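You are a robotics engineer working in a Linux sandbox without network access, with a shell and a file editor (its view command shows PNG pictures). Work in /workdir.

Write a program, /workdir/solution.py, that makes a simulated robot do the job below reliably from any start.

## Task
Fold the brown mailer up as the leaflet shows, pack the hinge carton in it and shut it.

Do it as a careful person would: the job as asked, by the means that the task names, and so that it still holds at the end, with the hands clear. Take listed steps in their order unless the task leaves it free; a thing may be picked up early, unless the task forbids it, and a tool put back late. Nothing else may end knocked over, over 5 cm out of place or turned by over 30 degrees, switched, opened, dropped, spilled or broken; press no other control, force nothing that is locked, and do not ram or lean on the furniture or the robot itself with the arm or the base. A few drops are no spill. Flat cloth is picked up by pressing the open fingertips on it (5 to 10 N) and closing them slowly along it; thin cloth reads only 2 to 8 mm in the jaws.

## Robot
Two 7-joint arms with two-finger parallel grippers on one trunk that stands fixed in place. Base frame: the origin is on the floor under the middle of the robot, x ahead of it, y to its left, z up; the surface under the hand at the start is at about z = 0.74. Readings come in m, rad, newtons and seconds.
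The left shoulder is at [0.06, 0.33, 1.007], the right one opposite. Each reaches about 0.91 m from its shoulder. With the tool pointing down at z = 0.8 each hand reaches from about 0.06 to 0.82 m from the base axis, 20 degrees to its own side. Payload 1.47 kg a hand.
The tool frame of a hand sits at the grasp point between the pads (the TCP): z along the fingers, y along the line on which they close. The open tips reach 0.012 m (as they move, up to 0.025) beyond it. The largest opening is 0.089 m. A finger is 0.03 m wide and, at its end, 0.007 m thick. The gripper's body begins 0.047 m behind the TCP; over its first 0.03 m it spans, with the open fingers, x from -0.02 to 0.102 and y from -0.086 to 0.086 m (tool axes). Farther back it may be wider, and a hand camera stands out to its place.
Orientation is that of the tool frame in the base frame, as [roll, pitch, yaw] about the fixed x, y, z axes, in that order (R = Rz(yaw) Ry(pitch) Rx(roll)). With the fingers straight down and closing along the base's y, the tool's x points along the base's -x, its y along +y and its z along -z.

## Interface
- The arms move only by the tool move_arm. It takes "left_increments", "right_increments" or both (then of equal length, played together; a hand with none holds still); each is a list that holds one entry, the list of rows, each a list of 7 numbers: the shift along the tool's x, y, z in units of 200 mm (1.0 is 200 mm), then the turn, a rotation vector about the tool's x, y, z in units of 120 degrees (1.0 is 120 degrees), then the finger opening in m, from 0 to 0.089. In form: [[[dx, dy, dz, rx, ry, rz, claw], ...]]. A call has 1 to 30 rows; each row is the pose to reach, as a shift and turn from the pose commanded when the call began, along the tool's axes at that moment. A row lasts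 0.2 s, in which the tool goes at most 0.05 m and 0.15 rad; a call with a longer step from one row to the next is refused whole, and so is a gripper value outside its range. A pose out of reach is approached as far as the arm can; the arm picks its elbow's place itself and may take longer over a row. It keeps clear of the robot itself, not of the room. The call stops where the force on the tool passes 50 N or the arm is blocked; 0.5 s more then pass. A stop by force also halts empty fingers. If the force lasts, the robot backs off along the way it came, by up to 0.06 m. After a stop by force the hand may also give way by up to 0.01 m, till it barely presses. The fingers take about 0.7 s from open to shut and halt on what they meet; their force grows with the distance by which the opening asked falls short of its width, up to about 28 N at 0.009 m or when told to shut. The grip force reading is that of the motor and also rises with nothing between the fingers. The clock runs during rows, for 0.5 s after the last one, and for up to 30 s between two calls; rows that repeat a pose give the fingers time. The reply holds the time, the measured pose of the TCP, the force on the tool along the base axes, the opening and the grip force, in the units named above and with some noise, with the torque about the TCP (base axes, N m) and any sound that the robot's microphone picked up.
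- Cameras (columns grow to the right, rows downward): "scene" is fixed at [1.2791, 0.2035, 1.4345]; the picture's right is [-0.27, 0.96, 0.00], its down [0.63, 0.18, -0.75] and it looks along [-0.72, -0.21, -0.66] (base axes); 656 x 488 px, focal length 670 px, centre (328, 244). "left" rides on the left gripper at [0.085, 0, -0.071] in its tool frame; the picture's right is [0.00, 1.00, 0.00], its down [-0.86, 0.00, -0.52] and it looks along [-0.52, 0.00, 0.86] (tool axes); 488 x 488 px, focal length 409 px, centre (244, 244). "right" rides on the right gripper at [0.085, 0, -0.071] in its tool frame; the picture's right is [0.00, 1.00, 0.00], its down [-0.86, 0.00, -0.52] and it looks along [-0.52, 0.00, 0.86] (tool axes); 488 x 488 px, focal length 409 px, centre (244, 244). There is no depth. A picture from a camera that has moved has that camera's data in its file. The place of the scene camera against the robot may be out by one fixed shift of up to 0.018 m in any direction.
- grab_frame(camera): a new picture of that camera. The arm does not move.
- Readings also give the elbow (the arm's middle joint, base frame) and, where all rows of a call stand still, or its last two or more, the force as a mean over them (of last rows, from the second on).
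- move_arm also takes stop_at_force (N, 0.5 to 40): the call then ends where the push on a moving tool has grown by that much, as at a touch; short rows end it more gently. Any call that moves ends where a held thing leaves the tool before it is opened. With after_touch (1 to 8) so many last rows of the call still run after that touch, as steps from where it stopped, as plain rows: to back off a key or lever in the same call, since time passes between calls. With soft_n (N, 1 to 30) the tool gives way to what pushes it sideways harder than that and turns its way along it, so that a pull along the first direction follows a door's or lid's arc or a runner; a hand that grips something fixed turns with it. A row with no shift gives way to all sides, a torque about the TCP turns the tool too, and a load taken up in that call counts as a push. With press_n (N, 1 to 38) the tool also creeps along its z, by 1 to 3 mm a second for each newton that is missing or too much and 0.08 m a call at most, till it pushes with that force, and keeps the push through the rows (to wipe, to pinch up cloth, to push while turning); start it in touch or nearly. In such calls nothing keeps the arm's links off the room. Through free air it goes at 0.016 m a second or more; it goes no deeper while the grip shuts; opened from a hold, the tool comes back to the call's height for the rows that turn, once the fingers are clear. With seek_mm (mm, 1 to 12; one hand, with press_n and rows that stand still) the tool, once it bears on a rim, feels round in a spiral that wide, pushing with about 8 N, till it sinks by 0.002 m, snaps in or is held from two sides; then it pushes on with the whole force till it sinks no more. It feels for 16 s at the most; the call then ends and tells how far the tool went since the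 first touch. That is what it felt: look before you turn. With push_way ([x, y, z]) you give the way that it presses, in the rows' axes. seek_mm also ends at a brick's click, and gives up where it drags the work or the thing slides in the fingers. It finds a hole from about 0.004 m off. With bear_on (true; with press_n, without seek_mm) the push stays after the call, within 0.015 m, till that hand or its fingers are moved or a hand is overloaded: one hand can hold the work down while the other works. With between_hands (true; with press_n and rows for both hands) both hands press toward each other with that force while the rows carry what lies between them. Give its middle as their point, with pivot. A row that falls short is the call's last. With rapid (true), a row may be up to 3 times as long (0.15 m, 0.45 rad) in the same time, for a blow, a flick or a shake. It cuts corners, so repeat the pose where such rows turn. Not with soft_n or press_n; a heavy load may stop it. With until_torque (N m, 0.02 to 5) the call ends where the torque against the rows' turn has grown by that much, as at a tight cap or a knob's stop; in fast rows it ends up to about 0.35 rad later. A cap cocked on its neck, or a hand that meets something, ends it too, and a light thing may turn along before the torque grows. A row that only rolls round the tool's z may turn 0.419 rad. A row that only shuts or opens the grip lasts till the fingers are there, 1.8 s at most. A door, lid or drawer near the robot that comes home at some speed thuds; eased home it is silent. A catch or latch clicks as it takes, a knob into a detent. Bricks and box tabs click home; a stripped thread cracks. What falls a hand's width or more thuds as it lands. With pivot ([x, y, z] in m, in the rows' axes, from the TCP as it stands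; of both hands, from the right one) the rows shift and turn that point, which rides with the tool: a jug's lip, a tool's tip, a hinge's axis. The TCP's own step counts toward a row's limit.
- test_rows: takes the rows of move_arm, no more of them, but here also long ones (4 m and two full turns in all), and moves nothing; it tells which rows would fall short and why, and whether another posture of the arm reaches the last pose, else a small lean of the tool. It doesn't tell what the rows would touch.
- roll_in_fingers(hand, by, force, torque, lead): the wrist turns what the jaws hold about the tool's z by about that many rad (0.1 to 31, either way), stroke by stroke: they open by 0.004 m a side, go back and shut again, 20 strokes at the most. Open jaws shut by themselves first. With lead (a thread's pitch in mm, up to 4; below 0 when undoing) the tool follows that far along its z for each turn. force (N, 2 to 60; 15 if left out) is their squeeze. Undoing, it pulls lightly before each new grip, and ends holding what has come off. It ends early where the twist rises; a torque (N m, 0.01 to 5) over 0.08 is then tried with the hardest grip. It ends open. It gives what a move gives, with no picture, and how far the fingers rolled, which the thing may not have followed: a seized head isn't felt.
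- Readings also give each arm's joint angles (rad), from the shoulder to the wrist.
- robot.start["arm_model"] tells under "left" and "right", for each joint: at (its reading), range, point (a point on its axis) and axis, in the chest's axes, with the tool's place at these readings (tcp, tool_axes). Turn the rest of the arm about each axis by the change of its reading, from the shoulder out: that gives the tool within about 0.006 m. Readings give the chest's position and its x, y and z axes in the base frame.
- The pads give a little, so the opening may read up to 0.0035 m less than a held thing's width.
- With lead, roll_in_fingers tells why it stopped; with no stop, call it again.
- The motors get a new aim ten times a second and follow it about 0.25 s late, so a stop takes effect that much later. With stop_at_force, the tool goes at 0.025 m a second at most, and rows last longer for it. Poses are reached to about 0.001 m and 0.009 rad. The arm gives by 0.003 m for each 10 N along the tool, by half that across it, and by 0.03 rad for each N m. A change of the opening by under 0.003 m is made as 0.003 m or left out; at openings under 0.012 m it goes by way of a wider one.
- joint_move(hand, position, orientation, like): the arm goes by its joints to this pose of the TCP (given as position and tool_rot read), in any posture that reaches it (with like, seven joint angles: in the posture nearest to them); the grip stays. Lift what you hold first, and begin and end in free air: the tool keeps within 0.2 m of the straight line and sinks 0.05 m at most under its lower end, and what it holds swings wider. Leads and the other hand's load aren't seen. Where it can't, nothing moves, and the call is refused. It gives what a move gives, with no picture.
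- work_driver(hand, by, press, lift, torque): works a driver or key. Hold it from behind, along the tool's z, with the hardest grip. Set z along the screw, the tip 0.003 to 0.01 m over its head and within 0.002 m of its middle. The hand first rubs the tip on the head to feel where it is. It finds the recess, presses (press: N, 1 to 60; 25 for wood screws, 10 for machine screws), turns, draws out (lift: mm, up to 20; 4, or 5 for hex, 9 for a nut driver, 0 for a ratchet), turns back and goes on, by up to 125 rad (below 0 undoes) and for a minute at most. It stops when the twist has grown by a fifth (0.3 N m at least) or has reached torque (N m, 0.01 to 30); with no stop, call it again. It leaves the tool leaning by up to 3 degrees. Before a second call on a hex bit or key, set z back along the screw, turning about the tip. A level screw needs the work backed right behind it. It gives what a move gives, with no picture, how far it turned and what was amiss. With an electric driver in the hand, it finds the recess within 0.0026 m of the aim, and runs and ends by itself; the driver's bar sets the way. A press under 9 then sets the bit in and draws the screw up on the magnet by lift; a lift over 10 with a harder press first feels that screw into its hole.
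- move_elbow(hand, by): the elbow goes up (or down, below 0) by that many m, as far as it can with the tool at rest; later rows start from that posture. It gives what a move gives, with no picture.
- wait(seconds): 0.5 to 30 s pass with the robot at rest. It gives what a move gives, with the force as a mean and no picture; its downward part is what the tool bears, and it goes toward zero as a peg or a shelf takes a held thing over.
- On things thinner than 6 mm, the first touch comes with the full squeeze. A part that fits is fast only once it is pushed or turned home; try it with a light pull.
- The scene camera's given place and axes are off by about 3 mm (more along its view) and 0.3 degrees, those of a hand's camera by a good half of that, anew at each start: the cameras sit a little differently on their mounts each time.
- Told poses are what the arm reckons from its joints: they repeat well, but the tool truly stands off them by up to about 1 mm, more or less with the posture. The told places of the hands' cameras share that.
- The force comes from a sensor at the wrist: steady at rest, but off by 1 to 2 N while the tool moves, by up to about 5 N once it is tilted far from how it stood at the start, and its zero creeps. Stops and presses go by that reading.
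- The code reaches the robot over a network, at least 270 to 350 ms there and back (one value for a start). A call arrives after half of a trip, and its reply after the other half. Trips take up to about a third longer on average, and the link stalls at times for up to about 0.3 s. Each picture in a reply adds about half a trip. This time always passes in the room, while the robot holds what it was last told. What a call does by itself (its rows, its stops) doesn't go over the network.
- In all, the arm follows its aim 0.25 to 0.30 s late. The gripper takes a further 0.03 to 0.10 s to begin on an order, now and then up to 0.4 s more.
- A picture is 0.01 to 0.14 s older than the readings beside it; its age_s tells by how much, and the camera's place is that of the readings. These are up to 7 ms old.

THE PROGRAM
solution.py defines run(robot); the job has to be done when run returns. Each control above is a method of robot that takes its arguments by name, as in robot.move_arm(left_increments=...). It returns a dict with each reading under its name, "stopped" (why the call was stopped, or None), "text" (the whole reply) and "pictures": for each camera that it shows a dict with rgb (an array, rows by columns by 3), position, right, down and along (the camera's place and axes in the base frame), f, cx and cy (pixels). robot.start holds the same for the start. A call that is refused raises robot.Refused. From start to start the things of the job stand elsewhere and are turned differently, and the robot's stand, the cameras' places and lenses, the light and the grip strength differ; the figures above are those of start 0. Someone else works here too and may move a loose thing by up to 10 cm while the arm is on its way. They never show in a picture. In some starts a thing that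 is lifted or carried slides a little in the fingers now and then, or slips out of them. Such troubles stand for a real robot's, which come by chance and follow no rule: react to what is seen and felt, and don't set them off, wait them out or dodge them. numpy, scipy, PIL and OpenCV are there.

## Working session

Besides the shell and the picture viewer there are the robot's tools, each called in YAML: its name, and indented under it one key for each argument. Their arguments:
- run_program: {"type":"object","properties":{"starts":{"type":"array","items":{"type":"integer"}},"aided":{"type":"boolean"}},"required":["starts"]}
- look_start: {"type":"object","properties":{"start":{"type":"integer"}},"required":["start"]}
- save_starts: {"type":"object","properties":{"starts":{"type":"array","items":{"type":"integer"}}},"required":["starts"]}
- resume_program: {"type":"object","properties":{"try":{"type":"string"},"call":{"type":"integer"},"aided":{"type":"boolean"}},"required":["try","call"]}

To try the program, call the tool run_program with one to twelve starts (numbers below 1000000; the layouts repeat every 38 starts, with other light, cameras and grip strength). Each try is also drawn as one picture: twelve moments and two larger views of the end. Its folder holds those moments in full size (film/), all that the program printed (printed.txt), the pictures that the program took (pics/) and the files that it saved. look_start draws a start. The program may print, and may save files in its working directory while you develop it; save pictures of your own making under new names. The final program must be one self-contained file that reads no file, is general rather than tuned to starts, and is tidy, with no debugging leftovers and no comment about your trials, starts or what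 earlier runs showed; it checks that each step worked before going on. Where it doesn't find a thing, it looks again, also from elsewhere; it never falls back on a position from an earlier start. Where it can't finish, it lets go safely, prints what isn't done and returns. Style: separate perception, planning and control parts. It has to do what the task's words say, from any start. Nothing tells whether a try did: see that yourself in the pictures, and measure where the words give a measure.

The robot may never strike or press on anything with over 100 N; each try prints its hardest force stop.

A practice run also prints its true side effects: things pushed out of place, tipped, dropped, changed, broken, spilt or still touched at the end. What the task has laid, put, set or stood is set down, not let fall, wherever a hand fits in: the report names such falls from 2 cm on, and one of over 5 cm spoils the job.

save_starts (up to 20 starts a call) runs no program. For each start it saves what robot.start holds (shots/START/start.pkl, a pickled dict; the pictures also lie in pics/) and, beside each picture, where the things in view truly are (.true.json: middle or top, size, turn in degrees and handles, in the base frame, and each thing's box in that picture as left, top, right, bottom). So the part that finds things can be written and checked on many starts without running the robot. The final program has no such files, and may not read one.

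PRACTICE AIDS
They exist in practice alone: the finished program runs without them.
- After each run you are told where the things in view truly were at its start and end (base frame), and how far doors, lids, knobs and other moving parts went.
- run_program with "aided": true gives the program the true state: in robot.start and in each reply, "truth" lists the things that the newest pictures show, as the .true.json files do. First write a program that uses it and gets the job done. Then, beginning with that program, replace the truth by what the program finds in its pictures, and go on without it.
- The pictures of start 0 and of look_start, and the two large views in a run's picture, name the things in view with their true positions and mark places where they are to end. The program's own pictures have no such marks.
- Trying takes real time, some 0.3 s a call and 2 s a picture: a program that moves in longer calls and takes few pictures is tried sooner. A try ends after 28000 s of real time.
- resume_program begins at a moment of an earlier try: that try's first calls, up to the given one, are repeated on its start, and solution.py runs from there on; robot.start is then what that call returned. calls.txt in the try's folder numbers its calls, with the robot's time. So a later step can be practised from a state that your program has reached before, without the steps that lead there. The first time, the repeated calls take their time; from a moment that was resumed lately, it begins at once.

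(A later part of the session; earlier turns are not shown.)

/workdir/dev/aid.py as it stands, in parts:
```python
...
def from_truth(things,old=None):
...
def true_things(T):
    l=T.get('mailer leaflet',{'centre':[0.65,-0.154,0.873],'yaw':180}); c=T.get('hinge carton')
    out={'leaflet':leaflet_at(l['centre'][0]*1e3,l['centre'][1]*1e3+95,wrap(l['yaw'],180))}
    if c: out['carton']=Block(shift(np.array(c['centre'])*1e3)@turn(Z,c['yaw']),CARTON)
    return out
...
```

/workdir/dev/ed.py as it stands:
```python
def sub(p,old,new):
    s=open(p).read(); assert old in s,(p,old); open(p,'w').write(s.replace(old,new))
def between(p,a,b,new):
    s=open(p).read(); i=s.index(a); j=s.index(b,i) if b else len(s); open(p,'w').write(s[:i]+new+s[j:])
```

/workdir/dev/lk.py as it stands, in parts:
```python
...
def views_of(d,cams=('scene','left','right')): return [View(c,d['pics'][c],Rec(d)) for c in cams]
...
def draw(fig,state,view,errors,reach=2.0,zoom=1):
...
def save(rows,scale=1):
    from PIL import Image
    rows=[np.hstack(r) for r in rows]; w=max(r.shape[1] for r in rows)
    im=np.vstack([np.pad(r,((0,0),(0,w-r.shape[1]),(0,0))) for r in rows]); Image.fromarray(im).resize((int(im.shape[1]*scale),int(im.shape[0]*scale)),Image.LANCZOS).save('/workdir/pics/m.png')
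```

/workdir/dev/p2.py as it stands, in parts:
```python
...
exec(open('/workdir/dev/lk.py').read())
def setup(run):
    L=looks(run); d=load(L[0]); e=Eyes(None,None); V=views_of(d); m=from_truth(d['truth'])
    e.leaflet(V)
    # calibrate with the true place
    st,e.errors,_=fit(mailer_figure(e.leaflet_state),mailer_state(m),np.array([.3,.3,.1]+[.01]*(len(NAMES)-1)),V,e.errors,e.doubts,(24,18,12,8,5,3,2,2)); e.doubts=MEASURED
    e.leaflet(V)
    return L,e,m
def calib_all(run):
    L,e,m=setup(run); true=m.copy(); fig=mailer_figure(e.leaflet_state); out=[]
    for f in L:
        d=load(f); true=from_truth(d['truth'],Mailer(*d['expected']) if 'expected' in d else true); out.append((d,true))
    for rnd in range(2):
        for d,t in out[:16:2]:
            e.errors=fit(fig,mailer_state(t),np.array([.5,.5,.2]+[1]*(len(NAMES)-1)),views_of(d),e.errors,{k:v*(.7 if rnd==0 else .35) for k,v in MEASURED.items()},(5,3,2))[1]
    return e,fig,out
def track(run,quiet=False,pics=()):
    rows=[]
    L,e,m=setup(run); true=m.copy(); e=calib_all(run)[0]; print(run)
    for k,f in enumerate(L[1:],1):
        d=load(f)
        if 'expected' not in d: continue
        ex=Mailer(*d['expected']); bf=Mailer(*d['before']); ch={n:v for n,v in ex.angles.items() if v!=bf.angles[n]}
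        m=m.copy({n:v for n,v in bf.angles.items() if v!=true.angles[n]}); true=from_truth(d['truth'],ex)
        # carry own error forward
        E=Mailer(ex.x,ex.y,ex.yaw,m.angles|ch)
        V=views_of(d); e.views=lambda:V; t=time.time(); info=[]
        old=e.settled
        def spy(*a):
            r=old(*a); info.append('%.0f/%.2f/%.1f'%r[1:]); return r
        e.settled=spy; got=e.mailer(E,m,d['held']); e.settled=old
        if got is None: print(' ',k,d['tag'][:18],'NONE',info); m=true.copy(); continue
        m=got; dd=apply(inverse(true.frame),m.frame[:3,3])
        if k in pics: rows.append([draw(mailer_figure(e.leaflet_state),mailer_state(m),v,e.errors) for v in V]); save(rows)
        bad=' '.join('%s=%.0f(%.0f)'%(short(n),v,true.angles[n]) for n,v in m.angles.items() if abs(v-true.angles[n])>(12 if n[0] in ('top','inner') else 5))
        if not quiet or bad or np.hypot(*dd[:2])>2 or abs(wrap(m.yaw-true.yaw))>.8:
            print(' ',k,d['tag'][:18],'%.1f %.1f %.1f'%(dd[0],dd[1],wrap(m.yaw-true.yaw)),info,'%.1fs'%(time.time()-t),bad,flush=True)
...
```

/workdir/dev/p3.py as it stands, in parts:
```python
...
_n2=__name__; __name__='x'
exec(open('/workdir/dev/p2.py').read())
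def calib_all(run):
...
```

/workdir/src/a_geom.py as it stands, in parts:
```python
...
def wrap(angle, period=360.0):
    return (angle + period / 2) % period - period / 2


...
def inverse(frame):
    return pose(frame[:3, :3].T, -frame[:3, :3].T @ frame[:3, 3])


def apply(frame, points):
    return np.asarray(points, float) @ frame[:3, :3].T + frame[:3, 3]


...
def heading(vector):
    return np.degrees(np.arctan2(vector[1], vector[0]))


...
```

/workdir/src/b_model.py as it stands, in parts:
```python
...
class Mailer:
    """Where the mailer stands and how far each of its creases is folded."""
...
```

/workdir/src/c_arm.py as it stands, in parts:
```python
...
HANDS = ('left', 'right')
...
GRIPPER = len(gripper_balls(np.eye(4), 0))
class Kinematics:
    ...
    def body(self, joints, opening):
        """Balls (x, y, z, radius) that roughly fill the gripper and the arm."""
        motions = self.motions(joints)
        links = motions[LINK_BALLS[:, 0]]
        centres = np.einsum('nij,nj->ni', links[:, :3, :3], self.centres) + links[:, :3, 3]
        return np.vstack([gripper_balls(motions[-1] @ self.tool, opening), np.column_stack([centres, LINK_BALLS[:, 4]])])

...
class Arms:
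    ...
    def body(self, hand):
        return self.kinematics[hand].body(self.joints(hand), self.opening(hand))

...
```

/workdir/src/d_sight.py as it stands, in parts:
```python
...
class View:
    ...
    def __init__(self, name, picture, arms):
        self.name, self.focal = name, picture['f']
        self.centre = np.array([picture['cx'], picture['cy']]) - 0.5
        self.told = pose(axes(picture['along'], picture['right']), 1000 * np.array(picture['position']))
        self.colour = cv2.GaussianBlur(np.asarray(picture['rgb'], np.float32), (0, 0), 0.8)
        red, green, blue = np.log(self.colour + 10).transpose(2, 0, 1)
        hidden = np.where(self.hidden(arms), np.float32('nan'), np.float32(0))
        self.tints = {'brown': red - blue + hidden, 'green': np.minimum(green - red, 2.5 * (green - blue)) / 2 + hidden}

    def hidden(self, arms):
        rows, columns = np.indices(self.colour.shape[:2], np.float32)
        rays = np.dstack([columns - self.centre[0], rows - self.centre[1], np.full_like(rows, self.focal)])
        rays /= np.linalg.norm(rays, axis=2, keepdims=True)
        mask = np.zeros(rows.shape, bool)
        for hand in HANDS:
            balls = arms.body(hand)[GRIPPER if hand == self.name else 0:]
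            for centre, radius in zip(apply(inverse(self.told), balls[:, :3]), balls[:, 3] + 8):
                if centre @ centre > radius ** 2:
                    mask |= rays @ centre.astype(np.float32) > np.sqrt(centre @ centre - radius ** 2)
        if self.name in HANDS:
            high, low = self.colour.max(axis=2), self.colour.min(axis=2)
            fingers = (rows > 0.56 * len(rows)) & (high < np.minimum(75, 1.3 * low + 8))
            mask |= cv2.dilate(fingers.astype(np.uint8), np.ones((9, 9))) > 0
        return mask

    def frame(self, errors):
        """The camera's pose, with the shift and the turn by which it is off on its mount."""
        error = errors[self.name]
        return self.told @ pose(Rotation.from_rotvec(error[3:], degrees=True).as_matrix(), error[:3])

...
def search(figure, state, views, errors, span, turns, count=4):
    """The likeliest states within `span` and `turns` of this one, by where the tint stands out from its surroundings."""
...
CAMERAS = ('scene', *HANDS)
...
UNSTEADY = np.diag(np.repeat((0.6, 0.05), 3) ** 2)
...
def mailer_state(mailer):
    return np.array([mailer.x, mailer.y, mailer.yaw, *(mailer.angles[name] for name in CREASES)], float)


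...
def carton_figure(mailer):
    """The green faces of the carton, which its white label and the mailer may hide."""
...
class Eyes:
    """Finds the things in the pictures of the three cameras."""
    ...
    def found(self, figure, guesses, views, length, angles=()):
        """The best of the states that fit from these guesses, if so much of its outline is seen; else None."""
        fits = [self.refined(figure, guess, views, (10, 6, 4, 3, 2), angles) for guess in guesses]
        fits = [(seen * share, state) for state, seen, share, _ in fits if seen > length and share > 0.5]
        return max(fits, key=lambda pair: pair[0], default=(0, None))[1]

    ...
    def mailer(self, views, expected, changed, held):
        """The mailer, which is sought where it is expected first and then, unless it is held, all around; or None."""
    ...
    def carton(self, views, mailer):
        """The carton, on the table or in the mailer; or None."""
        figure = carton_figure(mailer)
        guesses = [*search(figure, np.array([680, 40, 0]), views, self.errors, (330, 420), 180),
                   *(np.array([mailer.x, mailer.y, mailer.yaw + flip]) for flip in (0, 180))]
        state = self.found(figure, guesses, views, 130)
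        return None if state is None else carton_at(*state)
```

View /workdir/pics/m.png

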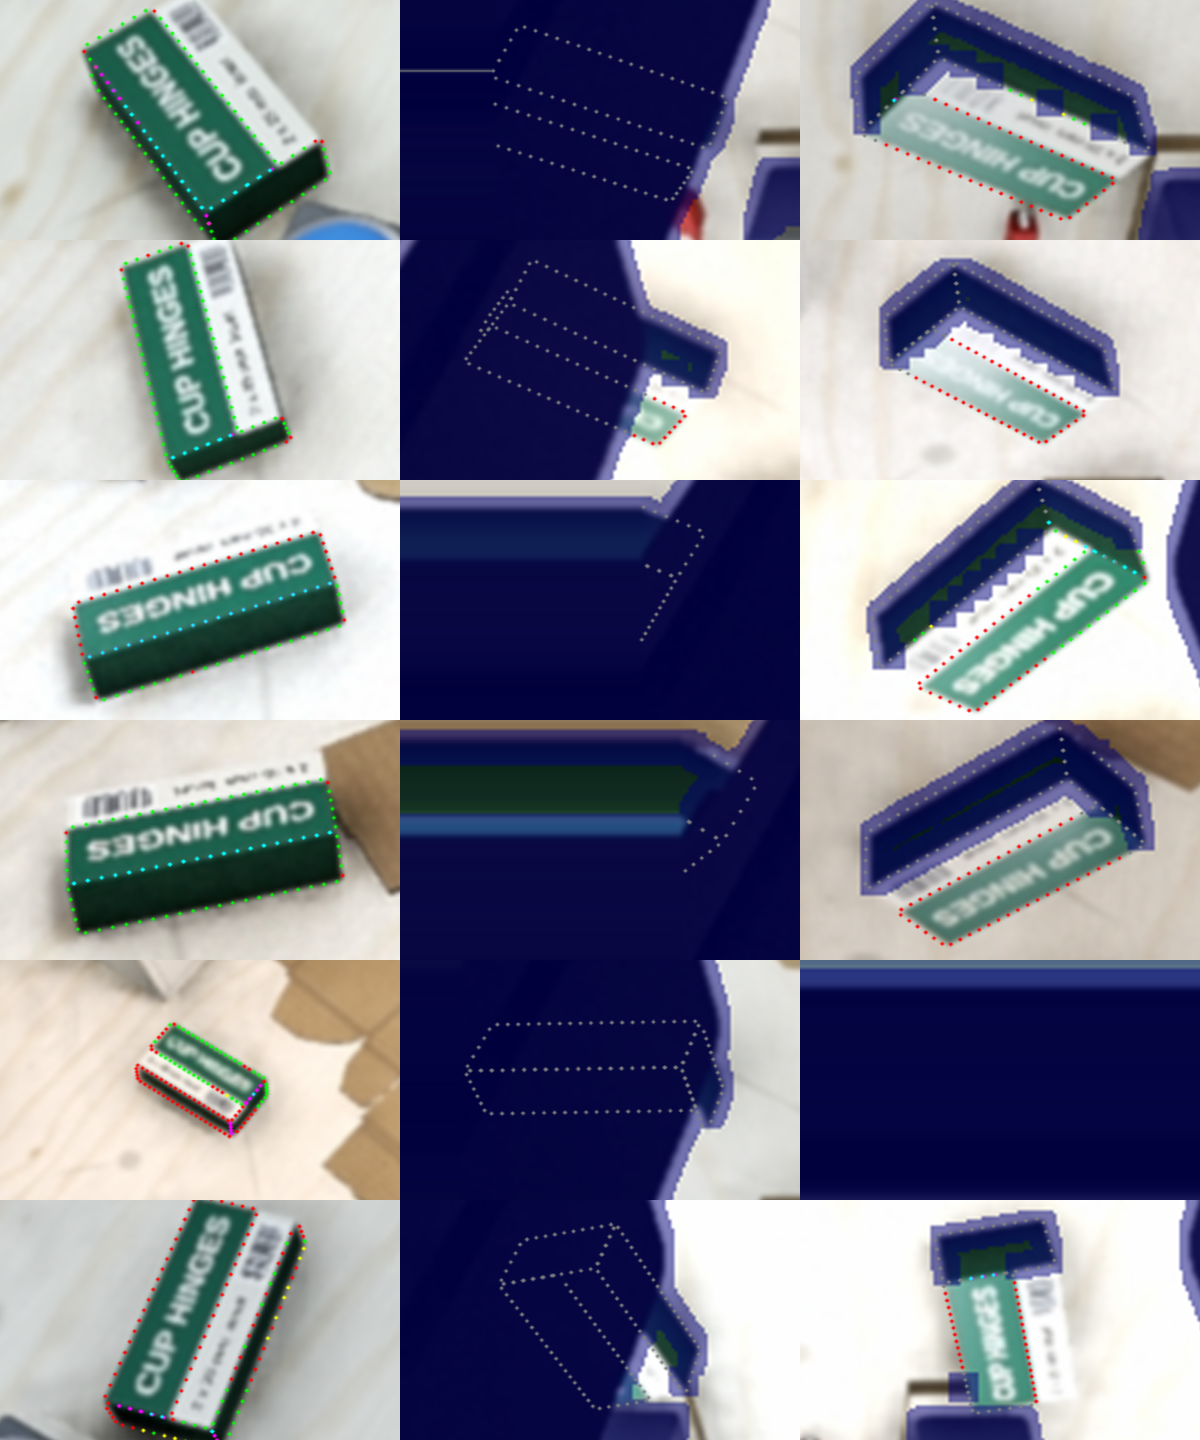

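```bash
cd /workdir; python - <<'EOF'
exec(open('dev/ed.py').read())
D='src/d_sight.py'
sub(D,"""        self.tints = {'brown': red - blue + hidden, 'green': np.minimum(green - red, 2.5 * (green - blue)) / 2 + hidden}
""","""        self.tints = {'brown': red - blue + hidden,
                      'green': np.clip(2.2 * np.minimum(green - red, 0.08 + 3 * (green - blue)), -0.1, 0.7) + hidden}
""")
between(D,"    def hidden(self, arms):","    def frame(",'''    def hidden(self, arms):
        def behind(balls, margin):
            mask = np.zeros(rows.shape, bool)
            for centre, radius in zip(apply(inverse(self.told), balls[:, :3]), balls[:, 3] + margin):
                if centre @ centre > radius ** 2:
                    mask |= rays @ centre.astype(np.float32) > np.sqrt(centre @ centre - radius ** 2)
            return mask

        rows, columns = np.indices(self.colour.shape[:2], np.float32)
        rays = np.dstack([columns - self.centre[0], rows - self.centre[1], np.full_like(rows, self.focal)])
        rays /= np.linalg.norm(rays, axis=2, keepdims=True)
        hidden = behind(np.vstack([arms.body(hand)[GRIPPER if hand == self.name else 0:] for hand in HANDS]), 8)
        if self.name in HANDS:
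            high, low = self.colour.max(axis=2), self.colour.min(axis=2)
            fingers = behind(arms.body(self.name)[:6], 12) & (high < np.minimum(75, 1.3 * low + 8))
            hidden |= cv2.dilate(fingers.astype(np.uint8), np.ones((9, 9))) > 0
        return hidden

''')
EOF
export OMP_NUM_THREADS=1; python dev/p6.py $(seq 19 37) > /tmp/b.txt 2>&1 & sleep 3; python dev/p6.py $(seq 0 18) > /tmp/a.txt 2>&1; wait; cat /tmp/a.txt /tmp/b.txt | cut -d' ' -f1,5- | sed 's/.*carton//' | paste - - 
```

```text
 [-3.6  0.1] -0.6 ['798/0.94/2.3', '501/0.60/2.4'] 1.4s	 [-5.2 -1.7] 0.9 ['335/0.94/4.3', '272/0.50/4.4'] 1.3s
 [-1.8  0.2] 0.2 ['834/0.94/2.5', '521/0.59/2.6'] 1.4s	 [-0.9  2.3] -0.2 ['809/0.88/2.4', '564/0.64/2.4'] 1.4s
 [-4.  -2.5] -0.1 ['502/0.80/2.2', '456/0.42/2.3'] 1.4s	 [-4.4 -1.4] -0.4 ['839/0.86/2.2', '436/0.57/2.6'] 1.5s
 [-2.6  1.1] -0.2 ['715/0.98/2.6', '428/0.56/2.7'] 1.3s	 [-1.6 -1.4] -0.4 ['732/0.79/2.1', '439/0.49/2.4'] 1.4s
 [-3.2  0.9] -0.2 ['792/0.95/2.4', '520/0.64/2.6'] 1.4s	 [-4.3  0.7] -0.5 ['897/0.91/2.4', '538/0.63/2.4'] 1.4s
 [-1.6 -0. ] -0.2 ['810/0.96/2.4', '486/0.58/2.5'] 1.4s	 [-2.1 -1.9] -0.5 ['555/0.93/2.9', '333/0.50/3.5'] 1.4s
 [-1.1 -0.5] 1.0 ['400/0.73/5.1', '113/0.33/10.4'] 1.3s	 [-1.6  2.5] -0.3 ['817/0.98/2.4', '404/0.64/2.7'] 1.4s
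 [-1.8  2.7] -1.1 ['540/0.96/4.3', '277/0.79/4.5'] 1.3s	 [-2.9 -1.3] -0.9 ['686/0.86/2.8', '441/0.54/2.9'] 1.3s
 [0.3 1.5] 1.0 ['1052/0.90/2.1', '511/0.66/2.4'] 1.4s	 [-1.3 -1. ] 0.4 ['747/0.96/2.1', '511/0.50/2.5'] 1.4s
 [-3.2 -0.8] 0.3 ['521/0.92/2.7', '292/0.60/3.4'] 1.3s	 [ 0.2 -2.2] 0.2 ['851/0.95/2.4', '497/0.53/2.4'] 1.4s
 [ 0.9 -1.1] 0.2 ['780/0.95/2.5', '495/0.59/2.7'] 1.5s	 [-1.9 -0.7] -0.3 ['855/0.94/2.1', '481/0.55/2.3'] 1.6s
 [-0.2 -0. ] 0.1 ['854/0.93/2.6', '544/0.62/2.7'] 1.5s	 [-2.3  2. ] -0.2 ['755/0.96/2.5', '490/0.59/2.7'] 1.6s
 [-0.8 -0.6] -0.1 ['720/0.97/2.1', '462/0.56/2.3'] 1.5s	 [-2.  -0.3] 0.5 ['867/0.96/2.4', '484/0.53/2.7'] 1.5s
 [-1.6  3.2] 1.1 ['760/0.98/2.5', '461/0.61/2.6'] 1.5s	 [-0.   0.6] 0.6 ['777/0.95/2.5', '457/0.56/2.6'] 1.4s
 [-2.5  0.3] -0.5 ['737/0.92/2.4', '429/0.53/2.6'] 1.4s	 [-0.4  0.3] 0.2 ['790/0.91/2.5', '598/0.70/2.5'] 1.4s
 [-0.2  0.8] 0.6 ['556/0.86/2.4', '503/0.52/2.5'] 1.5s	 [-3.  -1.5] -0.8 ['541/0.88/2.9', '398/0.55/3.1'] 1.4s
 [-0.9  2.3] -1.0 ['846/0.96/2.5', '452/0.57/2.6'] 1.5s	 [-0.9  0.4] 0.4 ['760/0.95/2.3', '480/0.60/2.4'] 1.4s
 [-0.9  0.7] 0.7 ['799/0.93/2.6', '484/0.59/2.7'] 1.4s	 [-0.4  0.1] 0.5 ['350/0.95/2.9', '282/0.47/3.1'] 1.5s
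 [-1.5 -0.2] -0.4 ['712/0.82/2.6', '520/0.61/2.8'] 1.4s	 [-3.8  0.1] 0.9 ['433/0.92/3.0', '364/0.50/3.1'] 1.3s
```

```bash
cd /workdir; python - <<'EOF'
exec(open('dev/ed.py').read())
D='src/d_sight.py'
between(D,"        guesses = [*search(figure, np.array([680","        return None if state is None else carton_at",'''        places = [*search(figure, np.array([680, 40, 0]), views, self.errors, (330, 420), 180, 3), mailer_state(mailer)[:3]]
        state = self.found(figure, [place + (0, 0, flip) for place in places for flip in (0, 180)], views, 200)
''')
sub('dev/p2.py',"e=Eyes(None,None)","e=Eyes(None)")
sub('dev/p2.py',"e.doubts=MEASURED","e.doubts=MEASURED")
sub('dev/p2.py',"def setup(run):","MEASURED={c:UNSTEADY*(3 if c=='scene' else 1.5) for c in CAMERAS}\ndef setup(run):")
sub('dev/p2.py',"{k:v*(.7 if rnd==0 else .35) for","{k:v*(.5 if rnd==0 else .12) for")
sub('dev/p2.py',"got=e.mailer(E,m,d['held'])","got=e.mailer(V,E,[n for n in ch if n[0] not in ('top','inner') and not (n=='front' and d['held'])],d['held'])")
EOF
cat > dev/p7.py <<'EOF'
"""carton in recorded looks"""
_n4=__name__; __name__='x'
exec(open('/workdir/dev/p2.py').read())
rows=[]
for r in sys.argv[1:]:
    e,fig,out=calib_all('045_start'+r)
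    for k,(d,t) in enumerate(out):
        if 'carton' not in d: continue
        m=Mailer(*d['carton']); tc=true_things(from_truth(d['truth']).T).get('carton'); V=views_of(d); info=[]
        old=e.refined
        def spy(*a):
            q=old(*a); info.append(q[1:]); return q
        e.refined=spy; c=e.carton(V,m); e.refined=old; info.sort(key=lambda q:-q[0]*q[1])
        f=lambda A,B,p=360:'%s %.1f'%((A.frame[:2,3]-B.frame[:2,3]),wrap(heading(A.frame[:3,0])-heading(B.frame[:3,0]),p)) if A and B else None
        print(r,k,tc and tc.frame[:3,3].round(),f(c,tc),['%.0f/%.2f/%.1f'%q for q in info[:3]])
        if tc and tc.frame[2,3]>755:
            rows.append([draw(carton_figure(m),np.array([*tc.frame[:2,3],heading(tc.frame[:3,0])]),v,e.errors) for v in V])
save(rows)
EOF
export OMP_NUM_THREADS=1; python dev/p7.py 0 1 15 > /tmp/a.txt 2>&1 & sleep 4; python dev/p7.py 18 31 33 > /tmp/b.txt 2>&1; wait; cat /tmp/a.txt /tmp/b.txt
```

```text
0 22 [ 891. -143.  753.] [-1.6  1.2] -0.5 ['345/0.94/2.8', '345/0.94/2.8', '270/0.50/3.0']
0 23 [ 891. -143.  753.] [-0.9  0.3] -0.6 ['434/0.95/1.3', '434/0.95/1.3', '258/0.47/2.2']
0 24 [791. -67. 753.] [-1.8  0.3] -0.5 ['344/0.94/3.0', '344/0.94/3.0', '271/0.49/3.1']
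0 25 [791. -67. 753.] [-0.8 -0.2] -0.7 ['386/0.94/1.6', '386/0.94/1.6', '253/0.48/2.1']
0 26 [688.   8. 753.] [-0.9  0.3] -0.3 ['330/0.93/3.3', '330/0.93/3.3', '272/0.49/3.4']
0 27 [688.   8. 753.] [-0.4 -0.3] 0.2 ['595/0.96/1.3', '594/0.96/1.3', '375/0.47/1.4']
0 30 [473.  84. 756.] [0.5 0.7] 0.3 ['424/0.71/1.7', '426/0.71/1.7', '412/0.70/1.8']
1 25 [809.  33. 753.] [-0.2 -0.2] 0.7 ['460/0.95/2.5', '460/0.95/2.5', '390/0.56/2.6']
1 26 [809.  33. 753.] [-1.   0.4] 0.8 ['376/0.94/2.0', '376/0.94/1.9', '376/0.94/2.0']
1 27 [731. 133. 753.] [-1.9 -0.1] 0.6 ['349/0.96/3.4', '349/0.96/3.4', '280/0.51/3.6']
1 28 [731. 133. 753.] [-1.   0.8] 0.2 ['637/0.97/1.3', '637/0.97/1.3', '399/0.50/1.8']
1 31 [480. 231. 756.] [ 0.2 -1.6] 0.2 ['357/0.58/1.7', '357/0.58/1.7', '197/0.41/1.9']
15 24 [793. -10. 753.] [0.1 1.4] -1.1 ['325/0.94/4.6', '323/0.94/4.7', '281/0.51/4.4']
15 25 [793. -10. 753.] [0.7 0.1] 0.0 ['449/0.88/1.5', '448/0.88/1.5', '301/0.48/2.8']
15 26 [689.  60. 753.] [-0.1  1.3] -2.0 ['320/0.93/4.9', '315/0.91/4.8', '261/0.47/4.5']
15 27 [689.  60. 753.] [ 0.  -0.1] 0.1 ['628/0.92/1.2', '628/0.92/1.2', '628/0.92/1.2']
15 30 [478. 133. 756.] [-0.4 -1.8] -0.2 ['401/0.60/1.7', '397/0.60/1.7', '393/0.59/1.7']
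18 22 [822.  25. 753.] None ['35/0.06/16.3', '25/0.05/17.5', '16/0.03/22.4']
18 23 [822.  25. 753.] [-0.7 -0.6] -0.5 ['295/0.71/2.3', '295/0.71/2.3', '305/0.53/2.5']
18 24 [701.  68. 753.] None ['30/0.14/16.9', '27/0.15/16.8', '25/0.16/16.0']
18 25 [701.  68. 753.] [-0.4  2. ] 0.0 ['365/0.96/1.3', '365/0.96/1.3', '275/0.67/1.4']
18 28 [478. 132. 756.] [-17.8   7.6] -179.6 ['201/0.69/2.0', '196/0.60/2.0', '197/0.60/2.0']
31 22 [ 896. -133.  753.] [-0.7  1.3] -1.0 ['325/0.90/3.9', '325/0.90/4.0', '273/0.50/4.2']
31 23 [ 896. -133.  753.] [-0.8  2.4] -0.5 ['391/0.92/2.0', '391/0.92/2.0', '274/0.52/2.6']
31 24 [882. -84. 753.] [-0.2  0.8] -0.6 ['328/0.91/3.9', '328/0.91/3.9', '278/0.51/4.1']
31 25 [882. -84. 753.] [-0.5  2.2] -0.1 ['400/0.93/2.1', '295/0.53/2.5', '189/0.51/4.0']
31 26 [793.   5. 753.] [-0.6  0.8] -0.4 ['320/0.91/4.1', '315/0.91/4.0', '273/0.50/4.2']
31 27 [793.   5. 753.] [ 0.4 -0.7] -0.5 ['430/0.87/1.6', '430/0.87/1.6', '271/0.46/2.7']
31 28 [704.  95. 753.] [-0.9  0.9] 1.0 ['305/0.88/4.3', '305/0.88/4.3', '262/0.48/4.2']
31 29 [704.  95. 753.] [-1.5 -0.4] 0.7 ['545/0.94/1.3', '545/0.94/1.3', '365/0.47/1.4']
31 32 [456. 140. 756.] [1.2 2.9] 0.5 ['464/0.71/1.7', '462/0.71/1.7', '467/0.68/1.8']
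33 23 [ 716. -169.  753.] [-1.  -0.4] -0.3 ['914/0.95/2.4', '913/0.95/2.5', '910/0.95/2.4']
33 24 [ 716. -169.  753.] [0.  0.9] -0.1 ['519/0.93/1.9', '519/0.93/1.9', '370/0.65/2.4']
33 25 [685. -50. 753.] [-0.1 -0.5] -0.4 ['335/0.94/3.5', '335/0.94/3.5', '255/0.72/3.6']
33 26 [685. -50. 753.] [-0.9  0.9] 0.1 ['339/0.95/2.0', '338/0.95/2.0', '259/0.73/2.3']
33 27 [655.  47. 753.] [-1.   0.1] 0.4 ['252/0.92/3.7', '202/0.43/4.4', '152/0.38/4.0']
33 28 [655.  47. 753.] [-0.9  0.7] -0.1 ['767/0.96/1.1', '767/0.96/1.1', '493/0.46/1.2']
33 31 [468.  51. 756.] [-0.1  3.4] 0.3 ['300/0.69/1.9', '297/0.66/1.9', '297/0.66/1.9']
```

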